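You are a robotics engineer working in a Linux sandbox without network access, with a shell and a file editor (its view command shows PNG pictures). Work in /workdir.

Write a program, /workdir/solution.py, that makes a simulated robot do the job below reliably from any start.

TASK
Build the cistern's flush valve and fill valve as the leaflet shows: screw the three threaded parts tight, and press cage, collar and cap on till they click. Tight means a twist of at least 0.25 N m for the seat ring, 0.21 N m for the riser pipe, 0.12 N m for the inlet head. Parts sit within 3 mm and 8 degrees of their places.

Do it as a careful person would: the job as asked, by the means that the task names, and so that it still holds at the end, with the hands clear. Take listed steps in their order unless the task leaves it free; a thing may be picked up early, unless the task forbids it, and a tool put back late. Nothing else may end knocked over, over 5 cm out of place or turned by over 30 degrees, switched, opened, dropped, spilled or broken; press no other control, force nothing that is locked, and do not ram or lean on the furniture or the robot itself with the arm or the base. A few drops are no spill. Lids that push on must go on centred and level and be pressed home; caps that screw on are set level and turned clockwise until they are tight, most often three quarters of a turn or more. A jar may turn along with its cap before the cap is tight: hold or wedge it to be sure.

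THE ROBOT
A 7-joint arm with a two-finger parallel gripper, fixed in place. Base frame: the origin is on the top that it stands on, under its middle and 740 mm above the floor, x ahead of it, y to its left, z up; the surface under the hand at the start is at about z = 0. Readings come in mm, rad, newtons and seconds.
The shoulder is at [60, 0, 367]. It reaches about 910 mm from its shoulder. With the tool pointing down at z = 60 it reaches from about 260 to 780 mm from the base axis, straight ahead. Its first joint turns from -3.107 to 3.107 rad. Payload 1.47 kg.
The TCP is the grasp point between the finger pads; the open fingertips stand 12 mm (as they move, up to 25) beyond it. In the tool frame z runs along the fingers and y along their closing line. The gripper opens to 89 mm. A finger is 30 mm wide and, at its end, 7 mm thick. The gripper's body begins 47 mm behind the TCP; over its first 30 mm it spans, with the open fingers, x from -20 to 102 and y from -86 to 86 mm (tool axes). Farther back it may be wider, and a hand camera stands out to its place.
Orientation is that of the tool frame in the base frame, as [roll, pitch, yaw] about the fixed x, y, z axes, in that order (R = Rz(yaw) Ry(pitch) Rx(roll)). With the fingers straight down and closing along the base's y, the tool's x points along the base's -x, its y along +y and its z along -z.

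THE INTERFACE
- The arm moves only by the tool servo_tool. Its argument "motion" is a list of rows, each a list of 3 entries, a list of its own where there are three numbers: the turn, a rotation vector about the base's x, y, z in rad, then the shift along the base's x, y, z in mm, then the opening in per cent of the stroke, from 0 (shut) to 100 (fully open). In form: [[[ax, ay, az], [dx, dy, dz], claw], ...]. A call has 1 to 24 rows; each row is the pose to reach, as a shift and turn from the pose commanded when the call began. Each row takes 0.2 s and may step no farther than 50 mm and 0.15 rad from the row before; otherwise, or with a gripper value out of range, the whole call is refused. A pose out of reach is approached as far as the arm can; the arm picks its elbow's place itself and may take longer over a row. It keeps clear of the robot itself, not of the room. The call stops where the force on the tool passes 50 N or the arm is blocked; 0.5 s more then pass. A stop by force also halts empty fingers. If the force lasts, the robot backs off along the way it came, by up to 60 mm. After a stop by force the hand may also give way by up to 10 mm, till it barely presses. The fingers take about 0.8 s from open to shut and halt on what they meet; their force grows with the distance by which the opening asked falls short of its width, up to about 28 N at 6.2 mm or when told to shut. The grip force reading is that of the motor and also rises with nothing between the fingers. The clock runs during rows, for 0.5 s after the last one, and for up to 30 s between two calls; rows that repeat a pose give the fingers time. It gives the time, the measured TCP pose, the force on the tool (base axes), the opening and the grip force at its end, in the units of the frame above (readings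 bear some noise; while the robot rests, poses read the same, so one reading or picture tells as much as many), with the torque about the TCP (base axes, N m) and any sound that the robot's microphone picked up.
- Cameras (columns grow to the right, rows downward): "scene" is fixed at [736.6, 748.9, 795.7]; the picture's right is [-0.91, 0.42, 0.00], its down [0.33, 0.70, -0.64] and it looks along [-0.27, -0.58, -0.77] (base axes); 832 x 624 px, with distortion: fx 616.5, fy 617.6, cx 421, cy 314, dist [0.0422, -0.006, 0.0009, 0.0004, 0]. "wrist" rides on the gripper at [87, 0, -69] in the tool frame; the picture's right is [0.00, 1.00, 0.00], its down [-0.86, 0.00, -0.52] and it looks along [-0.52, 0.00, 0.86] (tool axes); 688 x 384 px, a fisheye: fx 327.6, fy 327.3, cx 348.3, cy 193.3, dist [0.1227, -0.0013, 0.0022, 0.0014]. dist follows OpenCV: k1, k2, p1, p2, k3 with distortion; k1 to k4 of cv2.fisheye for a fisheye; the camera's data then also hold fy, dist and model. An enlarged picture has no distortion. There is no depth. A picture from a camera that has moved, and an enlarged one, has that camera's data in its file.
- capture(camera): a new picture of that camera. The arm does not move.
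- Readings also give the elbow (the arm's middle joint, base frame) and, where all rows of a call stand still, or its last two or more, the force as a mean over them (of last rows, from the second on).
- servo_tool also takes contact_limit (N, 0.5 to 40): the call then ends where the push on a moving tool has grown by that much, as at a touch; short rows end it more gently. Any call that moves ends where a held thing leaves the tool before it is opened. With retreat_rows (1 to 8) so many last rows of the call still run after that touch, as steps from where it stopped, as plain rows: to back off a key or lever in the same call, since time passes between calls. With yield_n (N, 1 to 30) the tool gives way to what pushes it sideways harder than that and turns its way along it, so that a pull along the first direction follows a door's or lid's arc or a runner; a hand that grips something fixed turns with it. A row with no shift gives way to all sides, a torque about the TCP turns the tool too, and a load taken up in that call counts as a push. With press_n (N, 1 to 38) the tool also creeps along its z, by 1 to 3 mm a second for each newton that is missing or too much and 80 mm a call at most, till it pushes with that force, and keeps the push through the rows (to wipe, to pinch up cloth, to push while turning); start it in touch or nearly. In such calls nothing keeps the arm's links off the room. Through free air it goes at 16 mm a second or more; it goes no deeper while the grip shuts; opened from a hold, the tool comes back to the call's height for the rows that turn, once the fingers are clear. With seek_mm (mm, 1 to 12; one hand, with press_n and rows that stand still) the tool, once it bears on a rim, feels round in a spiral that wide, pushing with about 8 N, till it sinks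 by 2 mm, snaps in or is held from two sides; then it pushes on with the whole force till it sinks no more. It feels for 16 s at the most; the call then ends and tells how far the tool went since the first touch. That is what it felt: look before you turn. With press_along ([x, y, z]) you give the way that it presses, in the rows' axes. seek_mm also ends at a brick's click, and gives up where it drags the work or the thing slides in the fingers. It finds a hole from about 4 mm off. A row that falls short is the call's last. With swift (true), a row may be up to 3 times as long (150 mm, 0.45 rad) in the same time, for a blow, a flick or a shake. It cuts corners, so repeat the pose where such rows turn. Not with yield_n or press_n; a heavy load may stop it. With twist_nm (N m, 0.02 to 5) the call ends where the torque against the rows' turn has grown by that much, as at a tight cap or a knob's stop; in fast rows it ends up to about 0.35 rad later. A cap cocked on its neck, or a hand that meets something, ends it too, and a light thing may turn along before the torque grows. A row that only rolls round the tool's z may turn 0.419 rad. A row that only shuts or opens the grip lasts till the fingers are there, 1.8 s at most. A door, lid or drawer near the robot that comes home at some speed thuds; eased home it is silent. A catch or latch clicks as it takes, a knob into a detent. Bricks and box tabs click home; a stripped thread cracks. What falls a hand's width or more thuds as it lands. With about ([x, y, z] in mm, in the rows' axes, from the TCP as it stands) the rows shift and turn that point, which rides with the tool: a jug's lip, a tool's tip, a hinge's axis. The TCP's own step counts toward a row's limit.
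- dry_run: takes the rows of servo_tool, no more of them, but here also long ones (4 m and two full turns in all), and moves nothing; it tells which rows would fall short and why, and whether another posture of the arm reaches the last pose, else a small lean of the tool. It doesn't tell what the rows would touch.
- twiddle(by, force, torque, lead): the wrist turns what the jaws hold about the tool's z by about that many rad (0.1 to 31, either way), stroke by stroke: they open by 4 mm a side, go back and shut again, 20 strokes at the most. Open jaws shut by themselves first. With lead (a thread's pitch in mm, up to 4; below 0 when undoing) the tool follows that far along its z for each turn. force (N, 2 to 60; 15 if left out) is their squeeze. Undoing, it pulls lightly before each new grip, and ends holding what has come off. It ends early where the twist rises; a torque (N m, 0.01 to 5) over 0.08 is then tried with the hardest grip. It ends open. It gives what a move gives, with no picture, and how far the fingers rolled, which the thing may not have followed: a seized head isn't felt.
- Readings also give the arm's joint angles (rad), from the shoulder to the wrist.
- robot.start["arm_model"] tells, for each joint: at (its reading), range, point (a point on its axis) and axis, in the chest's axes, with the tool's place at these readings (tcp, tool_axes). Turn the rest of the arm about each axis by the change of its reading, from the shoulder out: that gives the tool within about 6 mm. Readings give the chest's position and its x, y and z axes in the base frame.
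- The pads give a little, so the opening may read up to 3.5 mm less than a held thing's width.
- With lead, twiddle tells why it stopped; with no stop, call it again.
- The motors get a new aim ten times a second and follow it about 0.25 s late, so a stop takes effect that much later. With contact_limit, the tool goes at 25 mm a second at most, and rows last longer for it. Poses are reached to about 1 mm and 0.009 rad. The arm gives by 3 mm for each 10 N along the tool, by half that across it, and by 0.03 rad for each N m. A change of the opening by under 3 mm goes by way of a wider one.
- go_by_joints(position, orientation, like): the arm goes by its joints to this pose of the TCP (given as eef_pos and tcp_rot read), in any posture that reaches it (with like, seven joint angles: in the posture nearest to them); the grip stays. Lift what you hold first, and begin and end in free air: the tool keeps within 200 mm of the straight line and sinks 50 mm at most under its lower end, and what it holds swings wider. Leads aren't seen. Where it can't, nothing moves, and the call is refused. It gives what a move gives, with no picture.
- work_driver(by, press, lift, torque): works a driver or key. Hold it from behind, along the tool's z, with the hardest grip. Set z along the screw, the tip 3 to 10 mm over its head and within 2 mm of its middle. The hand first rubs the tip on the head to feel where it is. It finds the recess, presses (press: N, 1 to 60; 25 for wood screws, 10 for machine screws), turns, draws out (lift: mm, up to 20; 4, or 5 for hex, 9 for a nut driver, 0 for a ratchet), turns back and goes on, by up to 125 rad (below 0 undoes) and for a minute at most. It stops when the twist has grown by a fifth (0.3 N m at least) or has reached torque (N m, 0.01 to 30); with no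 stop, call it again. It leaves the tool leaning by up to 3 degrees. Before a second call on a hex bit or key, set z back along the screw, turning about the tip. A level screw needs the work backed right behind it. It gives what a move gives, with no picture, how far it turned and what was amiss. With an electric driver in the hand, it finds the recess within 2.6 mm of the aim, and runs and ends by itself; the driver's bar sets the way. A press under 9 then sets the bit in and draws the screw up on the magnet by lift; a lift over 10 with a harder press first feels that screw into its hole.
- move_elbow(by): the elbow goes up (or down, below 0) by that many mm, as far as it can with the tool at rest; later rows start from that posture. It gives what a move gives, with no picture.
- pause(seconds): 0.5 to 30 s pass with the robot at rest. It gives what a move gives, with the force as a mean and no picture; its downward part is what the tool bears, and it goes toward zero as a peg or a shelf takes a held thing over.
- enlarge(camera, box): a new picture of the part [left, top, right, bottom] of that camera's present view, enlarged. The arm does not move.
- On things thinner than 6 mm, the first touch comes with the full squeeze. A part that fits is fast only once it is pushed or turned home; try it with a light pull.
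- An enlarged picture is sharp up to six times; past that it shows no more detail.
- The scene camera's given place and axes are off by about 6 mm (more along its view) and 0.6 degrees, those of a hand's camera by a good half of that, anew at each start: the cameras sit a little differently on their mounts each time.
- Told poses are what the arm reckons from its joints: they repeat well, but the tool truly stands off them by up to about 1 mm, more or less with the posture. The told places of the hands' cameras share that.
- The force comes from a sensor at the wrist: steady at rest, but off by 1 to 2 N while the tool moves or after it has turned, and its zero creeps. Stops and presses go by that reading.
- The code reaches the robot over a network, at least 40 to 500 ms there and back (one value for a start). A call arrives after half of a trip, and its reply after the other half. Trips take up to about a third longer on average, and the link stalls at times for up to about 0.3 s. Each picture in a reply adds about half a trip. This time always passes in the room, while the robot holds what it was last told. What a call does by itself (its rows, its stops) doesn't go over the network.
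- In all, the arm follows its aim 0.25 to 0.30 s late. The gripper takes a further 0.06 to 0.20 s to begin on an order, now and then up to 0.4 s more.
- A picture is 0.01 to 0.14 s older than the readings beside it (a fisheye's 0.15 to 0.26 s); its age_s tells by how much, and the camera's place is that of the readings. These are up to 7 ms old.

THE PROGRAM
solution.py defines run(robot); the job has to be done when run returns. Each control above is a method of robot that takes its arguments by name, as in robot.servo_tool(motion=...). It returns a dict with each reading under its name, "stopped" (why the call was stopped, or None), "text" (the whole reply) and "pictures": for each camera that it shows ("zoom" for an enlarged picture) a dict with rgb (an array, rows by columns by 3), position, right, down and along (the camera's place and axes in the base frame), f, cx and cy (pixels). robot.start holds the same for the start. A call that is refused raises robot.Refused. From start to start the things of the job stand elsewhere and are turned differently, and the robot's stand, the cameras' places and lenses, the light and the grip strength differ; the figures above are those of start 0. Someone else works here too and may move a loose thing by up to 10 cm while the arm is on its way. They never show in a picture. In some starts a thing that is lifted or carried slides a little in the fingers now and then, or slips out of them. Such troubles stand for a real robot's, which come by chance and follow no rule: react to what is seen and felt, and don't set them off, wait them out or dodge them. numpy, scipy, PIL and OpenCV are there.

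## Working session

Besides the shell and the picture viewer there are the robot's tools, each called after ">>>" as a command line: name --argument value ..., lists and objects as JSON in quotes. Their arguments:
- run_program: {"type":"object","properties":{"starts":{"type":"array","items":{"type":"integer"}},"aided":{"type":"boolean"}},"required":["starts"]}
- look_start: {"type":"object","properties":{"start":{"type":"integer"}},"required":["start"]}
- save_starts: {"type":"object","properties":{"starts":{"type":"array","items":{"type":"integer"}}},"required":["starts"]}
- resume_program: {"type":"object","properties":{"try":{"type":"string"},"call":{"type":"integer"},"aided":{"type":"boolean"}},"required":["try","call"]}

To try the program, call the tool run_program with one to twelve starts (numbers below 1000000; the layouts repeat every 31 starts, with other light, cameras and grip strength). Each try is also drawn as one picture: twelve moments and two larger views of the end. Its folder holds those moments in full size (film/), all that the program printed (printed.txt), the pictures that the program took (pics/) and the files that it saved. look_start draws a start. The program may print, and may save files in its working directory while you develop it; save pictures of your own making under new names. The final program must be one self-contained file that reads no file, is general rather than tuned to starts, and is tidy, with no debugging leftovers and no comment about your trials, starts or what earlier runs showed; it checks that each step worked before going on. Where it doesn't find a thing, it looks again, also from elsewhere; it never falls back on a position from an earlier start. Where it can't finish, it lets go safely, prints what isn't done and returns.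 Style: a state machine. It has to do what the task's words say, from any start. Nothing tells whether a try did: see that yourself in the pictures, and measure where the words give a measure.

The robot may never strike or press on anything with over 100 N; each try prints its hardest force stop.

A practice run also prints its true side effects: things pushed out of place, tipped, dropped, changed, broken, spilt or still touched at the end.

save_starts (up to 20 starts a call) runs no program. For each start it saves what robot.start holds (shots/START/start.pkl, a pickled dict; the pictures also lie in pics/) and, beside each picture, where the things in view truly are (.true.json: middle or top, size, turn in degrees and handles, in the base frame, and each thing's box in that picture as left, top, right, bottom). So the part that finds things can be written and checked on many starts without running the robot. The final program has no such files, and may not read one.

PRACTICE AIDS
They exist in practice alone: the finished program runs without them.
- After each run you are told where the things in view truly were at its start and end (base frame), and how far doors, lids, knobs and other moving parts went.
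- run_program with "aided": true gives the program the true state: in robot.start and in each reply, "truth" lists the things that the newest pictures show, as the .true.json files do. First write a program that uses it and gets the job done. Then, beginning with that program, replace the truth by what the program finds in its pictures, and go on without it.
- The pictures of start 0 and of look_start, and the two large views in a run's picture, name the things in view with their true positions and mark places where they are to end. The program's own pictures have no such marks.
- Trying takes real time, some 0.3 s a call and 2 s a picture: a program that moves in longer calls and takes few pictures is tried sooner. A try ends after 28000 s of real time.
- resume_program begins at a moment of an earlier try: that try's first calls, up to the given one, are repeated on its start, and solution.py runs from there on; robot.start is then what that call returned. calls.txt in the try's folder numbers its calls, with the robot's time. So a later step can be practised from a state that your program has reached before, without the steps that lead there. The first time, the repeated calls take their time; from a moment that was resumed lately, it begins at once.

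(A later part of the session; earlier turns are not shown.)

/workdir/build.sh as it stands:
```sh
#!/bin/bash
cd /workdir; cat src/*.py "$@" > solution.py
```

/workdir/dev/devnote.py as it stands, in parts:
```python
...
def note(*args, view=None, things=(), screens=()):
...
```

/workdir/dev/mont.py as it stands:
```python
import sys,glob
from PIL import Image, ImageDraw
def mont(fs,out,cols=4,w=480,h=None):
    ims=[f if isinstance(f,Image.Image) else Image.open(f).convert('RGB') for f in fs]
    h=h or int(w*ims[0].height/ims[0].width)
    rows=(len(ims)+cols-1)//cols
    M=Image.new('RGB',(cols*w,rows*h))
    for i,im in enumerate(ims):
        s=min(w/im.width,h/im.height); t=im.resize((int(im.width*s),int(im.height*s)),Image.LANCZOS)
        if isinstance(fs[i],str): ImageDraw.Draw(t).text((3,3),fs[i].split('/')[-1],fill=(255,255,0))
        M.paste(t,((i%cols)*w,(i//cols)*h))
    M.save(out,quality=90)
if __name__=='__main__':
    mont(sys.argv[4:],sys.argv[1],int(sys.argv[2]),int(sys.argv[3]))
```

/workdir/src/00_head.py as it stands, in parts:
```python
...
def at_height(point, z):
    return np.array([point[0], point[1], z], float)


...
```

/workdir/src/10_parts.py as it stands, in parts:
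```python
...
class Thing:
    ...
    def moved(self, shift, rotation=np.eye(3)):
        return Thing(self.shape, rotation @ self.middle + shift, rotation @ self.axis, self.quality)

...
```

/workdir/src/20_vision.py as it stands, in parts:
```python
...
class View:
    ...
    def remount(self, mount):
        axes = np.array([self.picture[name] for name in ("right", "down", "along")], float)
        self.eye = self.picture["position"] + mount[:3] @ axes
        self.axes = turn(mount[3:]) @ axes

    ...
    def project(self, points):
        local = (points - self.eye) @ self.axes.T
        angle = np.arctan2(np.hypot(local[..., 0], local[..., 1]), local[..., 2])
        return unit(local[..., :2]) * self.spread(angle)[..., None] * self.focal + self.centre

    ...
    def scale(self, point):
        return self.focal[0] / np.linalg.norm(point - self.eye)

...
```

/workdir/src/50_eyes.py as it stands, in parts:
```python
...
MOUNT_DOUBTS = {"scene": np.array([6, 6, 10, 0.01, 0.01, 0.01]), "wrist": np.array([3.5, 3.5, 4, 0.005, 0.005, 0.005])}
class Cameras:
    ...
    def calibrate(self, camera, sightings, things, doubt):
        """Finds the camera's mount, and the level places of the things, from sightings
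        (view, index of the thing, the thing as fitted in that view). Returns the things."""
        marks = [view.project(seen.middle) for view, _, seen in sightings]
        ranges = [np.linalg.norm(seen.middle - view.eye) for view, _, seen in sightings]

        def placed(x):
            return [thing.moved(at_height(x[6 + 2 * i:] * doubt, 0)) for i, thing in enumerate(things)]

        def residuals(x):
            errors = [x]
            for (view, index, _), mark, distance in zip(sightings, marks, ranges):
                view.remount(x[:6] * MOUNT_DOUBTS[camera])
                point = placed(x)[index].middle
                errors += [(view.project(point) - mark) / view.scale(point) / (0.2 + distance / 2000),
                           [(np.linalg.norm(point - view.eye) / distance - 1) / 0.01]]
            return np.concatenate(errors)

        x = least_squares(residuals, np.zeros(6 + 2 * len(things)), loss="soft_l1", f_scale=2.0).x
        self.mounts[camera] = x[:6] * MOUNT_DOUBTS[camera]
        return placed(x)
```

```bash
cd /workdir && cat src/60_steps.py src/70_bench.py src/80_job.py
```

```text
# ---------------------------------------------------------------------------------------- the leaflet

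@dataclass(frozen=True)
class Step:
    part: Shape
    guide: Shape          # the part is lined up with the top of this one
    bearer: Shape         # and comes to rest on this one,
    rest: float           # its foot this far above the bearer's foot
    band: tuple           # the heights on the part between which the fingers take it
    width: float          # its diameter there
    twist: float = 0.0    # for a threaded part, the twist that counts as tight
    click: float = None   # for a part that clicks, the opening with which the fingertips press on it


STEPS = [
    Step(GASKET, OUTLET, OUTLET, 0, (1.3, 8), 57),
    Step(WASHER, INLET, INLET, 0, (1.3, 8), 30),
    Step(SEAT, OUTLET, GASKET, 8, (3, 18), 55.6, twist=0.25),
    Step(RISER, INLET, WASHER, 8, (98, 134), 20, twist=0.21),
    Step(SEAL, SEAT, SEAT, 18, (2.2, 7), 41),
    Step(FILL_FLOAT, RISER, RISER, 58, (20, 42), 52),
    Step(TUBE, SEAL, SEAL, -3, (114, 149), 25),
    Step(FILTER, RISER, RISER, 114, (19.5, 28), 17),
    Step(FLUSH_FLOAT, TUBE, TUBE, 49, (15, 25), 41),
    Step(HEAD, RISER, RISER, 118, (6, 28), 38, twist=0.12),
    Step(CAGE, TUBE, SEAT, 18, (78, 91), 56, click=34),
    Step(DIAPHRAGM, HEAD, HEAD, 28, (7, 15), 12),
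    Step(COLLAR, TUBE, TUBE, 139.5, (13, 28), 40, click=26),
    Step(CAP, HEAD, HEAD, 28, (4, 19), 41, click=12),
]
STEP_OF = {step.part: step for step in STEPS}
STUB_OFFSETS = {OUTLET: -55.0, INLET: 60.0}


# ---------------------------------------------------------------------------------------- what is where

GOOD_FIT = 0.45
TALLEST_PART = Block(np.array([0.0, 0.0, 75.0]), np.eye(3), (1200, 1200, 75))
LEAFLET_SLOPE = turn([np.radians(62), 0.0, 0.0])


def within_reach(point):
    return 90 < level_distance(point, SHOULDER) < 930 and ROBOT_BODY[0].distance(at_height(point, 50)) > -20


class Bench:
    """Finds the things on the table, remembers their places and takes the hand safely among them."""

    def __init__(self, robot, arm):
        self.robot, self.arm, self.cameras = robot, arm, Cameras(robot, arm)
        self.loose, self.mounted = {}, {}
        self.base = self.peg_block = None
        self.leaflet = []

    @property
    def missing(self):
        held = self.arm.held and self.arm.held.shape
        return [s for s in PARTS if s not in self.loose and s not in self.mounted and s is not held]

    def obstacles(self, but=None):
        things = [t for t in (*self.loose.values(), *self.mounted.values()) if t.shape is not but]
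        return things + ROBOT_BODY + self.leaflet + (self.peg_block or []) + ([self.base] if self.base else [])

    def route_to(self, goal):
        obstacles = self.obstacles()
        if any(shape.height > 80 for shape in self.missing):
            obstacles.append(TALLEST_PART)
        width = max(self.arm.opening, self.arm.claw * STROKE / 100)
        return route(self.arm.polar(), goal.polar(), width, obstacles, self.arm.held)

    def travel(self, goal):
        self.arm.glide(self.route_to(goal))

    def outlook(self, point, height, rolls=ROLLS, aside=0.0):
        """A free pose at this height from which the hand camera sees the point."""
        azimuth = bearing(point - SHOULDER)
        poses, costs = [], []
        for roll in rolls:
            wish = at_height(point + aside * heading(azimuth + roll), height)
            values = Pose(wish, facing(azimuth + roll)).polar()
            values[0], values[3] = np.clip(values[0], 220, 620), np.clip(values[3], ROLLS[0], ROLLS[-1])
            poses.append(Pose.from_polar(values))
            costs.append(level_distance(poses[-1].position, wish) + 15 * abs(values[3] - self.arm.polar()[3]))
        gaps = hand_clearances(poses, STROKE, self.obstacles())
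        return poses[np.argmin(np.array(costs) - 20 * np.minimum(gaps, 45))]

    # The base, the leaflet and the cameras

    def spot_base(self, camera):
        """Looks for the pale base with its two stubs; tells whether it was seen."""
        view = self.cameras.wide(camera)
        view.balance = view.table_balance(self.base.middle if self.base else view.meet(view.centre, 0))
        centres = at_height(SHOULDER, 0) + level_grid(700, 14)
        if self.base:
            centres = at_height(self.base.middle, 0) + level_grid(84, 14)
        centres = centres[view.shows(view.project(centres))]
        if not len(centres):
            return False
        inside = np.vstack([border(106, 44, FLOOR_Z), border(85, 25, FLOOR_Z)])
        score, middle, yaw = find_panel(view, "white", inside, border(135, 75, 20), centres, np.arange(18) * np.pi / 18)
        ways = [[home_in(view, Thing.standing(shape, middle + way * offset * heading(yaw), FLOOR_Z), 20)
                 for shape, offset in STUB_OFFSETS.items()] for way in (1, -1)]
        stubs = max(ways, key=lambda pair: pair[0].quality + pair[1].quality)
        note("base", camera, score, [[s.quality for s in w] for w in ways])
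        if score < 0.55 or min(stub.quality for stub in stubs) < 0.12:
            return False
        self.cameras.balances[camera] = view.balance
        self.place_base(stubs)
        return True

    def place_base(self, stubs):
        self.mounted.update({stub.shape: stub for stub in stubs})
        along = unit(at_height(stubs[1].middle - stubs[0].middle, 0))
        middle = at_height(stubs[0].middle - STUB_OFFSETS[OUTLET] * along, FLOOR_Z / 2)
        self.base = Block(middle, turn(bearing(along) * UP), (115, 53, FLOOR_Z / 2))

    def spot_leaflet(self, view):
        def on_sheet(points):
            return points @ LEAFLET_SLOPE.T + 132 * UP

        yaw = bearing(self.base.axes[:, 0])
        centres = at_height(self.base.middle + 300 * self.base.axes[:, 1], 0) + level_grid(200, 14)
        score, middle, yaw = find_panel(view, "white", on_sheet(np.vstack([border(203, 141), border(170, 110)])),
                                        on_sheet(border(218, 156)), centres, yaw + np.arange(-6, 7) / 10)
        note("leaflet", score, middle + 27 * heading(yaw + np.pi / 2), np.degrees(yaw))
        self.leaflet = [Block(middle + 132 * UP, turn(yaw * UP) @ LEAFLET_SLOPE, (222, 158, 10)),
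                        Block(middle + 125 * UP + 80 * heading(yaw + np.pi / 2), turn(yaw * UP), (222, 50, 125))]

    def spot_peg_block(self, view):
        foot = at_height(self.loose[RISER].middle, 0)
        _, _, yaw = find_panel(view, "wood", border(76, 18, PEG_BLOCK_Z), border(100, 42, 7), foot[None],
                               np.arange(36) * np.pi / 36)
        self.peg_block = [Block(foot + 7 * UP, turn(yaw * UP), (87, 28, 7))] + [
            Block(foot + 20 * UP + side * 58 * heading(yaw), turn(yaw * UP), (13, 13, 20)) for side in (-1, 1)]

    def sight_stubs(self, camera, reach):
        sightings = []
        for index, shape in enumerate(STUB_OFFSETS):
            view = self.cameras.close_up(camera, self.mounted[shape], reach)
            if view:
                screens = self.arm.fingers()
                seen = fit(view, home_in(view, self.mounted[shape], reach, screens, False), 4.0, 0.004, screens)
                note("stub", camera, shape.name, seen.top, seen.quality, view=view, things=[seen])
                if seen.quality > GOOD_FIT:
                    sightings.append((view, index, seen))
        return sightings

    def calibrate(self):
        """Looks at the stubs from several sides, which shows both their places and the cameras' mounts."""
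        sightings = []
        side = 1 if self.arm.polar()[3] > 0 else -1
        for roll, height, aside in ((2.1, 340, 70), (0.7, 205, 0), (-0.7, 205, 40), (-2.1, 205, 0)):
            rolls = side * roll + np.radians([0, -15, 15, -30, 30])
            self.travel(self.outlook(self.base.middle, height, rolls, aside))
            if not sightings and not self.spot_base("wrist"):
                continue
            sightings += self.sight_stubs("wrist", 14)
            if sightings:
                self.place_base(self.cameras.calibrate("wrist", sightings, self.stubs(), 20.0))
                note("mount", self.cameras.mounts["wrist"], [s.foot for s in self.stubs()])
        if min(sum(index == k for _, index, _ in sightings) for k in (0, 1)) < 2:
            raise Setback("the stubs of the base were not seen well enough")

    def stubs(self):
        return [self.mounted[shape] for shape in STUB_OFFSETS]

    def stand_back(self):
        """Takes the hand high up, to where it hides least of the work from the scene camera."""
        scene, now = self.cameras.present("scene"), self.arm.polar()
        work = scene.project(self.base.middle + np.outer(np.arange(-600, 601, 100), self.base.axes[:, 0]))
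        poses = [Pose.from_polar([280, bearing(self.base.middle - SHOULDER) + swing, 430, np.clip(now[3], -1.5, 1.5), 0, 0])
                 for swing in (0, -0.4, 0.4, -0.8)]
        self.travel(max(poses, key=lambda p: min(np.linalg.norm(work - scene.project(p.position), axis=1).min(), 170)))

    # The loose parts

    def measure(self, view, rough, reach, floors=(0.0,)):
        """The best fit of a loose part near a rough place."""
        shape, screens = rough.shape, self.arm.fingers()
        standing = abs(rough.axis[2]) > 0.99
        if standing:
            axes = [UP] if shape.reversible else [UP, -UP]
            doubts = (3.0, 3.0, 0.5), 0.002
        else:
            ends = [rough.axis] if shape.reversible else [rough.axis, rough.axis * [-1, -1, 1]]
            axes = [turn(k * UP * 3 / max(shape.height, 25)) @ end for end in ends for k in range(-2, 3)]
            doubts = (3.0, 3.0, 3.0), 0.08
        best = Thing(shape, rough.middle, rough.axis)
        for floor in floors:
            guesses = [home_in(view, Thing(shape, at_height(rough.middle, floor + shape.depth_below_middle(axis)), axis),
                               reach, screens, shape.colour not in ("white", "grey")) for axis in axes]
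            for guess in sorted(guesses, key=lambda t: -t.quality)[:2]:
                seen = fit(view, guess, *doubts, screens, reaches=(2.5, 1.5, 0.8, 0.4, 0.3)[standing:])
                best = max(best, seen, key=lambda t: t.quality)
            if best.quality > GOOD_FIT + 0.15:
                break
        return best

    def floors_near(self, thing):
        """The heights of the surfaces on which a part near this place may rest."""
        if thing.shape is RISER and thing.lean < 0.1:
            return [PEG_BLOCK_Z, 0.0]
        blocks = [self.base] + (self.peg_block or [])[:1]
        return [0.0] + [2.0 * block.half[2] for block in blocks if block.distance(thing.middle) < 45]

    def unclaimed(self, view, point):
        """Whether a part at this point could be one that is not known yet."""
        pixel = view.project(point)
        for thing in (*self.loose.values(), *self.mounted.values()):
            spine = view.project(np.linspace(thing.foot, thing.top, 9))
            if np.linalg.norm(spine - pixel, axis=1).min() < 0.5 * thing.shape.radius * view.scale(thing.middle):
                return False
        return True

    def look_round(self, camera, fallen):
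        """Searches one view for the parts whose place is not known."""
        view = self.cameras.wide(camera)

        def open_table(point):
            return within_reach(point) and not any(b.hides(point[None] + 45 * UP, view.eye)[0] for b in self.leaflet[:1])

        for shape in self.missing:
            floor = PEG_BLOCK_Z if shape is RISER and not fallen else 0.0
            found = scan(view, shape, fallen_axes(shape) if fallen else [UP], floor, open_table)
            for rough in [t for t in found if t.quality > 0.2 and self.unclaimed(view, t.middle)][:3]:
                if shape not in self.loose:
                    self.identify(camera, rough)
        if RISER in self.loose and not self.peg_block:
            self.spot_peg_block(view)

    def identify(self, camera, rough):
        """Looks closely at a likely place, and notes the part of that colour which fits it best."""
        view = self.cameras.close_up(camera, rough, 15)
        if not view:
            return
        alike = [s for s in PARTS if s.colour == rough.shape.colour and s not in self.mounted
                 and abs(np.log(s.size / rough.shape.size)) < 0.5]
        fits = [self.measure(view, Thing(s, rough.middle, rough.axis), 18, self.floors_near(rough)[:1]) for s in alike]
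        best = max(fits, key=lambda t: t.quality)
        note("identify", camera, rough.shape.name, rough.quality, [(t.shape.name, t.quality) for t in fits], best.middle,
             best.axis, view=view, things=[best])
        if best.quality > GOOD_FIT:
            self.loose[best.shape] = best

    def search(self, wanted):
        """Looks with both cameras, from one place after another, till the wanted parts are found."""
        def done():
            return all(shape in self.loose for shape in wanted)

        def look(cameras):
            for fallen in (False, True):
                for camera in cameras:
                    if not done():
                        self.look_round(camera, fallen)

        self.stand_back()
        look(["scene"])
        for along, across in ((250, 0), (0, -120), (-300, 0), (450, -150), (0, 120), (-550, -150), (250, -300), (-250, -350)):
            if not done():
                self.travel(self.outlook(self.base.middle + self.base.axes @ [along, across, 0], 340, aside=110))
                look(["wrist", "scene"])
        return done()

    def inspect(self, shape):
        """Measures a loose part under the hand, and its neighbours; forgets the part if it has gone."""
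        known = self.loose[shape]
        neighbours = [t for t in self.loose.values() if t is not known and t.distance(known.middle) < 130]
        if neighbours:
            wide = self.cameras.wide("wrist")
            for thing in neighbours:
                if wide.shows(wide.project(thing.middle)):
                    seen = home_in(wide, thing, 14, self.arm.fingers())
                    if seen.quality > 0.35:
                        self.loose[thing.shape] = seen
        view = self.cameras.close_up("wrist", known, 16)
        seen = view and self.measure(view, known, 25, self.floors_near(known))
        note("inspect", shape.name, seen and (seen.middle, seen.axis, seen.quality, seen.middle - known.middle), view=view,
             things=[seen])
        if not seen or seen.quality < GOOD_FIT:
            del self.loose[shape]
            raise Setback(f"the {shape.name} is not where it was")
        self.loose[shape] = seen
        return seen


class Job:
    def __init__(self, robot):
        self.robot, self.arm = robot, Arm(robot)
        self.bench = Bench(robot, self.arm)
        self.cameras = self.bench.cameras

    def survey(self):
        bench = self.bench
        assert bench.spot_base("scene")
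        bench.spot_leaflet(self.cameras.present("scene"))
        from_scene = bench.sight_stubs("scene", 14)
        bench.calibrate()
        self.cameras.calibrate("scene", from_scene, bench.stubs(), 0.01)
        bench.spot_leaflet(self.cameras.present("scene"))
        bench.search(PARTS)

    def pick(self, step):
        bench, arm = self.bench, self.arm
        last = None
        for _ in range(4):
            thing = bench.loose[step.part]
            azimuth = bearing(thing.middle - SHOULDER)
            opening = step.width + 16
            poses = [Pose(thing.point(step.band[0] + tip_depth(step.width)), facing(azimuth + r)) for r in ROLLS]
            gaps = np.array([hand_clearances([p.shifted(z * UP) for z in (0, 20, 50, 90, 140)], opening, bench.obstacles(step.part)).min() for p in poses])
            k = np.argmax(np.minimum(gaps, 20) - 2 * np.abs(ROLLS - arm.polar()[3]))
            grasp = poses[k]
            if last and np.linalg.norm(last.position - grasp.position) < 12 and np.linalg.norm(last.turn_to(grasp)) < 0.1:
                break
            arm.claw = 100 * opening / STROKE
            bench.travel(grasp.shifted((thing.shape.height - step.band[0] + 25) * UP))
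            bench.inspect(step.part)
            last = grasp
        arm.move(grasp.shifted((thing.shape.height - step.band[0] + 8) * UP), 10)
        touched = arm.feel(grasp, 6)
        arm.open_to(0)
        note("gripped", gaps[k], touched, arm.opening, arm.reply["grasp_force"], arm.force)
        held = arm.pose.to_tool(bench.loose.pop(step.part))
        arm.held, arm.held_width = Thing(step.part, held.middle * [1, 0, 1], unit(held.axis * [1, 0, 1])), arm.opening
        arm.rise(35, 12)

    def line_up(self, step):
        bench, arm = self.bench, self.arm
        guide = bench.mounted[step.guide]
        top = max(t.top[2] for t in bench.mounted.values() if level_distance(t.middle, guide.middle) < 30)
        rest = bench.mounted[step.bearer].point(step.rest)

        def carrying(foot, yaw):
            rotation = facing(yaw)
            rotation = turn_between(rotation @ arm.held.axis, UP) @ rotation
            return Pose(foot - rotation @ arm.held.foot, rotation)

        azimuth = bearing(guide.middle - SHOULDER)
        gaps = np.array([hand_clearances([carrying(rest + z * UP, azimuth + r) for z in (15, 40, 80)], step.width + 12,
                                         [o for o in bench.obstacles() if level_distance(o.middle, guide.middle) > 30 and o is not bench.base]).min() for r in ROLLS])
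        yaw = azimuth + ROLLS[np.argmax(np.minimum(gaps, 30) - 2 * np.abs(ROLLS - (1.5 if step.twist else arm.polar()[3])))]
        note("gaps", gaps.round())
        bench.travel(carrying(at_height(guide.top, top + 18) - 20 * heading(yaw), yaw))
        view = self.cameras.close_up("wrist", arm.pose.to_world(arm.held), 8)
        guess = arm.pose.to_world(arm.held)
        seen = fit(view, guess, (2, 0.5, 2), (0.004, 0.05, 0.004), arm.fingers(), axes=arm.pose.rotation, reaches=(2, 1.2, .7, .4, .3))
        now = arm.pose.to_tool(seen)
        note("in hand", now.middle, now.axis, now.middle - arm.held.middle, now.axis - arm.held.axis, seen.quality, view=view, things=[seen])
        arm.held = now
        view = self.cameras.close_up("wrist", guide, 6)
        screens = arm.fingers() + [seen] + [t for t in bench.mounted.values() if t is not guide]
        found = fit(view, guide, (1, 1, 0.5), 0.02 if step.guide is TUBE else 0.004, screens, reaches=(2, 1.2, .7, .4, .3))
        note("guide", found.top, found.axis, found.top - guide.top, found.quality, view=view, things=[found], screens=screens)
        above = carrying(at_height(found.top, top + 4), yaw)
        arm.move(above.shifted(8 * UP), 12)
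        arm.move(above, 4)
        note("above", arm.pose.to_world(arm.held).foot - found.top)
        goal = carrying(at_height(found.top, rest[2]), yaw)
        stack = [t for t in bench.mounted.values() if level_distance(t.middle, guide.middle) < 30] + [bench.base]
        lifts = np.arange(-1, 40, 0.5)
        spare = lifts[np.argmax(hand_clearances([goal.shifted(z * UP) for z in lifts], arm.opening, stack) > 0)]
        touched = arm.feel(goal.shifted((spare + (4 if spare > 8 else 0)) * UP), 6, 3)
        note("lowered", spare, touched, arm.pose.to_world(arm.held).foot - rest, arm.force, arm.reply["wrist_torque"], arm.sounds)
        return rest, yaw

    def verify(self, step, rest):
        arm, bench = self.arm, self.bench
        arm.rise(step.part.height - step.band[0] + 30)
        guess = Thing.standing(step.part, rest, rest[2])
        view = self.cameras.close_up("wrist", guess, 10)
        screens = arm.fingers() + list(bench.mounted.values())
        fits = [fit(view, guess.moved(z * UP), (0.7, 0.7, 3), 0.02, screens, reaches=(2, 1.2, .7, .4, .3)) for z in (-3, 0, 3, 6)]
        seen = max(fits, key=lambda t: t.quality)
        note("verify", seen.foot - rest, seen.axis, [t.quality for t in fits], view=view, things=[seen], screens=screens)
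        bench.mounted[step.part] = seen
```

```bash
cd /workdir && cat dev/devnote.py dev/e5.py dev/lib.py
```

```text
import os, pickle, time
_N = [0]; _ARM = []
def _fmt(a):
    if isinstance(a, np.ndarray): return '[' + ' '.join(f'{x:.3f}' if np.abs(a).max() <= 1.0001 else f'{x:.2f}'.rstrip('0').rstrip('.') for x in a.ravel()) + ']'
    if isinstance(a, (list, tuple)): return '(' + ', '.join(_fmt(x) for x in a) + ')'
    if isinstance(a, (float, np.floating)): return f'{a:.2f}'
    return str(a)
def note(*args, view=None, things=(), screens=()):
    tag = ''
    if view is not None:
        _N[0] += 1; tag = f' <n{_N[0]:03d}>'
        im = np.clip(view.rgb, 0, 255).astype(np.uint8)[..., ::-1].copy()
        for t in things:
            if t is not None:
                for u in view.outline(t, max(1.0, 5 / view.scale(t.middle)), screens)[1]:
                    if np.abs(u).max() < 5000: cv2.circle(im, tuple(int(x) for x in np.round(u * 16)), 18, (255, 0, 255), -1, cv2.LINE_AA, 4)
        cv2.imwrite(f'n{_N[0]:03d}.jpg', im)
    print(f"{_ARM[0].reply['clock'] if _ARM else 0:6.1f}", *[_fmt(a) for a in args], tag)
def short(arm): return ' | '.join(l for l in arm.reply['text'].splitlines() if not l.startswith(('chest','elbow','joint','clock')))
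def run(robot):
    J = Job(robot); arm = J.arm; _ARM.append(arm)
    J.survey()
    for step in STEPS:
        note('=====', step.part.name)
        J.pick(step)
        rest, yaw = J.line_up(step)
        if step.twist:
            for i in range(8):
                arm.call('twiddle', by=3.0, force=25, torque=step.twist * 1.4, lead=2.0); arm.forget_aim(); arm.held = None
                note(short(arm))
                if 'twist' in arm.reply['text'] and 'no ' not in arm.reply['text']: break
        if step.click is not None:
            for i in range(3):
                arm.follow([arm.aim] * 8, press_n=8 + 8 * i); note(arm.pose.to_world(arm.held).foot - rest, short(arm))
                if 'click' in arm.reply['text'] or step.part is CAGE: break
        arm.open_to(step.width + 12)
        if step.click is not None:
            top = rest[2] + step.part.height + tip_depth(step.click)
            arm.move(Pose(at_height(arm.aim.position, top + 14), arm.aim.rotation)); arm.open_to(step.click)
            for lim in (5, 15, 30):
                arm.feel(Pose(at_height(arm.aim.position, top - 14), arm.aim.rotation), lim, 2); note('press', arm.pose.position[2] - top, short(arm))
        J.verify(step, rest)
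    J.bench.stand_back()
import sys,json,pickle,time,glob,os
os.environ['OPENBLAS_NUM_THREADS']='1'
sys.path.insert(0,'/workdir/dev')
for _f in sorted(glob.glob('/workdir/src/*.py')): exec(compile(open(_f).read(),_f,'exec'))
from mont import mont
from PIL import Image
np.set_printoptions(suppress=True,precision=3,linewidth=170)
def shot(s):
    st=pickle.load(open(f'/workdir/shots/{s}/start.pkl','rb')); T={}
    for c in('scene','wrist'): T.update({t['name']:t for t in json.load(open(f'/workdir/shots/{s}/pics/000_{c}.true.json'))['things']})
    return st,T
def loadpic(path):
    p=json.load(open(path[:-4]+'.json')); p={k:(np.array(v) if isinstance(v,list) else v) for k,v in p.items()}; p['rgb']=np.array(Image.open(path).convert('RGB')); return p
def draw(v,things,screens=()):
    im=np.clip(v.rgb,0,255).astype(np.uint8).copy()
    for t in things:
        for u in v.outline(t,1.0,screens)[1]: cv2.circle(im,tuple(int(x) for x in np.round(u*16)),14,(255,0,255),-1,cv2.LINE_AA,4)
    return Image.fromarray(im)
def rectify(v,c,z,half,res):
    g=np.arange(-half,half,res); P=np.stack(np.meshgrid(g+c[0],-g+c[1],[z]),-1)[:,:,0]
    return cv2.remap(v.rgb,v.project(P).astype(np.float32),None,cv2.INTER_LINEAR)
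```

```bash
cd /workdir && python3 - <<'E'
import re
p='src/70_bench.py'; s=open(p).read()
s=s.replace("[standing:])","[int(standing):])")
s=s.replace("sightings.append((view, index, seen))","sightings.append((view, index, view.project(seen.middle), np.linalg.norm(seen.middle - view.eye)))")
s=s.replace("if min(sum(index == k for _, index, _ in sightings) for k in (0, 1)) < 2:","if min(sum(sighting[1] == index for sighting in sightings) for index in (0, 1)) < 2:")
open(p,'w').write(s)
p='src/50_eyes.py'; s=open(p).read()
a=s.index('        """Finds the camera\'s mount')
s=s[:a]+'''        """Finds the camera's mount, and the level places of the things, from sightings
        (view, index of the thing, pixel of its middle, its distance). Returns the things."""
        def placed(x):
            return [thing.moved(at_height(x[6 + 2 * i:] * doubt, 0)) for i, thing in enumerate(things)]

        def residuals(x):
            errors = []
            for view, index, pixel, distance in sightings:
                view.remount(x[:6] * MOUNT_DOUBTS[camera])
                point = placed(x)[index].middle
                errors += [*(view.project(point) - pixel) / view.scale(point) / (0.2 + distance / 2000),
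                           (np.linalg.norm(point - view.eye) / distance - 1) / 0.01]
            return np.concatenate([x, errors / (1 + np.square(errors) / 9) ** 0.25])

        x = least_squares(residuals, np.zeros(6 + 2 * len(things))).x
        self.mounts[camera] = x[:6] * MOUNT_DOUBTS[camera]
        note("calibration residuals", residuals(x))
        return placed(x)


'''
open(p,'w').write(s)
E
./build.sh dev/devnote.py dev/e5.py; cat runs/009_start30/printed.txt | cut -c1-250 | head -50
```

```text
   0.0 base scene 0.96 ((0.18, 0.00), (0.27, 0.28)) 
   0.0 leaflet 0.66 [320.85 -656.59 0] -186.66 
   0.0 stub scene outlet [357.24 -305.34 57.96] 0.60  <n001>
   0.0 stub scene inlet [234.04 -312.65 52.98] 0.61  <n002>
   9.2 base wrist 0.97 ((0.13, 0.00), (0.34, 0.28)) 
   9.2 stub wrist outlet [356.43 -276.19 49.99] 0.69  <n003>
   9.2 stub wrist inlet [242.07 -275.97 48.88] 0.69  <n004>
   9.2 mount [-0.08 0.84 -2.25 0 -0 -0] ([356.24 -276.17 30], [240.99 -276.05 30]) 
  16.5 stub wrist outlet [352.25 -278.98 52.34] 0.78  <n005>
  16.5 stub wrist inlet [237.08 -278.89 54.05] 0.78  <n006>
  16.5 mount [-3.74 0.96 -1.97 0 0 -0] ([355.88 -280.28 30], [240.83 -280.2 30]) 
  22.5 stub wrist outlet [356.32 -279.86 52.54] 0.78  <n007>
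  22.5 stub wrist inlet [239.31 -278.78 52.36] 0.76  <n008>
  22.5 mount [-5.64 6 0.06 -0.01 -0 0.01] ([354.89 -276.96 30], [240.05 -277.93 30]) 
  28.7 stub wrist outlet [352.71 -280.07 52.1] 0.80  <n009>
  28.7 stub wrist inlet [237.23 -281.12 52.85] 0.67  <n010>
  28.7 mount [-0.4 5.15 -1.25 -0.01 0.01 0.06] ([353.57 -277.28 30], [238.1 -281.94 30]) 
  28.7 leaflet 0.74 [322.35 -628.19 0] -183.99 
Traceback (most recent call last):
  File "solution.py", line 1259, in run
    J.survey()
    ~~~~~~~~^^
  File "solution.py", line 1160, in survey
    bench.search(PARTS)
    ~~~~~~~~~~~~^^^^^^^
  File "solution.py", line 1117, in search
    look(["scene"])
    ~~~~^^^^^^^^^^^
  File "solution.py", line 1114, in look
    self.look_round(camera, fallen)
    ~~~~~~~~~~~~~~~^^^^^^^^^^^^^^^^
  File "solution.py", line 1087, in look_round
    self.identify(camera, rough)
    ~~~~~~~~~~~~~^^^^^^^^^^^^^^^
  File "solution.py", line 1098, in identify
    fits = [self.measure(view, Thing(s, rough.middle, rough.axis), 18, self.floors_near(rough)[:1]) for s in alike]
            ~~~~~~~~~~~~^^^^^^^^^^^^^^^^^^^^^^^^^^^^^^^^^^^^^^^^^^^^^^^^^^^^^^^^^^^^^^^^^^^^^^^^^^^
  File "solution.py", line 1053, in measure
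    seen = fit(view, guess, *doubts, screens, reaches=(2.5, 1.5, 0.8, 0.4, 0.3)[standing:])
                                                      ~~~~~~~~~~~~~~~~~~~~~~~~~^^^^^^^^^^^
TypeError: slice indices must be integers or None or have an __index__ method
```

>>> run_program --starts '[30]' --aided true

```text
start 30: the program crashed; ended at 581 s after 210 calls; force stops 0; side effects: none; picture: runs/010_start30/film.png
truly, at the start (base frame, mm): outlet gasket middle [558.0, -406.0, 4.0], turned 97.0 degrees; flush seal middle [505.0, -109.0, 4.0], turned -149.0 degrees; overflow tube middle [188.0, -142.0, 75.0], turned -8.0 degrees; flush float middle [679.0, -306.0, 13.0], turned -130.0 degrees; inlet washer middle [381.0, -131.0, 4.0], turned -106.0 degrees; fill float middle [118.0, -205.0, 22.0], turned -91.0 degrees; inlet filter middle [292.0, -436.0, 15.0], turned -34.0 degrees; diaphragm middle [-177.0, -441.0, 8.0], turned -121.0 degrees; seat ring middle [286.0, -160.0, 14.0], turned 150.0 degrees; guide cage middle [605.0, -75.0, 47.0], turned 26.0 degrees; overflow collar middle [471.0, -233.0, 14.0], turned -104.0 degrees; riser pipe middle [-24.0, -343.0, 81.0], turned -165.0 degrees; inlet head middle [207.0, -389.0, 19.0], turned 159.0 degrees; head cap middle [48.0, -472.0, 11.0], turned 173.0 degrees; leaflet middle [322.0, -620.0, 133.0], turned 176.0 degrees; peg block middle [-24.0, -343.0, 20.0], turned -165.0 degrees
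truly, at the end (base frame, mm): outlet gasket middle [355.0, -281.0, 34.0], turned 93.0 degrees; overflow tube middle [356.0, -280.0, 128.0], turned -4.0 degrees; flush float middle [679.0, -306.0, 13.0], turned -130.0 degrees; inlet washer middle [241.0, -280.0, 34.0], turned -140.0 degrees; fill float middle [240.0, -279.0, 116.0], turned -74.0 degrees; inlet filter middle [240.0, -279.0, 166.0], turned -29.0 degrees; diaphragm middle [-177.0, -441.0, 8.0], turned -121.0 degrees; seat ring middle [355.0, -280.0, 52.0], turned 141.0 degrees; guide cage middle [605.0, -75.0, 47.0], turned 26.0 degrees; overflow collar middle [471.0, -233.0, 14.0], turned -104.0 degrees; riser pipe middle [240.0, -280.0, 105.0], turned 7.0 degrees; inlet head middle [207.0, -389.0, 19.0], turned 159.0 degrees; head cap middle [48.0, -472.0, 11.0], turned 173.0 degrees; leaflet middle [322.0, -620.0, 133.0], turned 176.0 degrees
240.79 -280.32 172.8] [-0.003 0.002 1.000] [0.289 -0.478 0.610] 0.74  <n050>
 506.6 above [-0.18 0.37 3.16] 
 513.8 lowered -1.00 False [0.566 -0.106 -0.031] [-0.6 0 3.1] (-0.01, -0.07, -0.02)  
 518.1 verify [0.491 -0.061 -0.379] [-0.000 -0.002 1.000] (0.94, 0.94, 0.94, 0.33)  <n051>
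 518.1 ===== overflow tube 
 523.5 inspect overflow tube ([189.26 -142.67 76.31], [-0.001 -0.000 1.000], 0.72, [1.37 -1.3 0.98])  <n052>
 529.9 gripped -32.23 False 24.80 22.40 [-0.300 0.100 0.000] 
 531.4 gaps [84 88 83 79 77 76 77 79 77 76 77 80 84 88 83 79 77 76 77 79 77] 
 536.0 in hand [-0.29 -0.53 64.02] [-0.004 0.003 -1.000] [-0.291 -0.533 0.123] [-0.004 0.003 0.000] 0.59  <n053>
 536.0 guide [356.17 -280.43 64.98] [0.002 -0.003 1.000] [-0.010 0.102 0.122] 0.87  <n054>
 540.2 above [0.52 -0.08 7.2] 
 542.5 lowered -1.00 False [0.923 -0.082 -0.976] [-0.300 0.500 0.400] (-0.05, -0.02, -0.01)  
 547.0 verify [0.874 -0.288 0.099] [0.000 -0.003 1.000] (0.75, 0.76, 0.59, 0.50)  <n055>
 547.0 ===== inlet filter 
 553.4 inspect inlet filter ([293.07 -436.67 15.68], [-0.000 -0.001 1.000], 0.90, [2.29 2.23 1.29])  <n056>
 559.1 gripped 32.74 False 16.70 22.70 [-0.100 0.200 0.300] 
 560.6 gaps [76 76 76 76 76 76 70 66 65 67 73 76 73 66 65 68 76 76 70 66 65] 
 565.5 in hand [0.26 -0.36 29.34] [0.001 0.005 -1.000] [0.192 -0.363 -0.878] [0.002 0.005 0.000] 0.84  <n057>
 565.5 guide [240.67 -280.36 172.42] [-0.003 0.000 1.000] [0.169 -0.513 0.232] 0.79  <n058>
 569.6 above [-0.06 -0.13 3.84] 
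 572.1 lowered 2.00 False [0.68 -0.51 1.87] [-0.200 0.000 0.200] (-0.03, -0.02, 0.00)  
 576.2 verify [0.48 0.19 1.24] [0.005 -0.010 1.000] (0.98, 0.98, 0.98, 0.35)  <n059>
 576.2 ===== flush float 
Traceback (most recent call last):
  File "solution.py", line 1260, in run
    J.pick(step)
    ~~~~~~^^^^^^
  File "solution.py", line 1174, in pick
    bench.travel(grasp.shifted((thing.shape.height - step.band[0] + 25) * UP))
    ~~~~~~~~~~~~^^^^^^^^^^^^^^^^^^^^^^^^^^^^^^^^^^^^^^^^^^^^^^^^^^^^^^^^^^^^^^
  File "solution.py", line 930, in travel
    self.arm.glide(self.route_to(goal))
    ~~~~~~~~~~~~~~^^^^^^^^^^^^^^^^^^^^^
  File "solution.py", line 658, in glide
    raise Setback(f"a free move ended early ({stopped})")
<run_path>.Setback: a free move ended early (the arm fell short)
```

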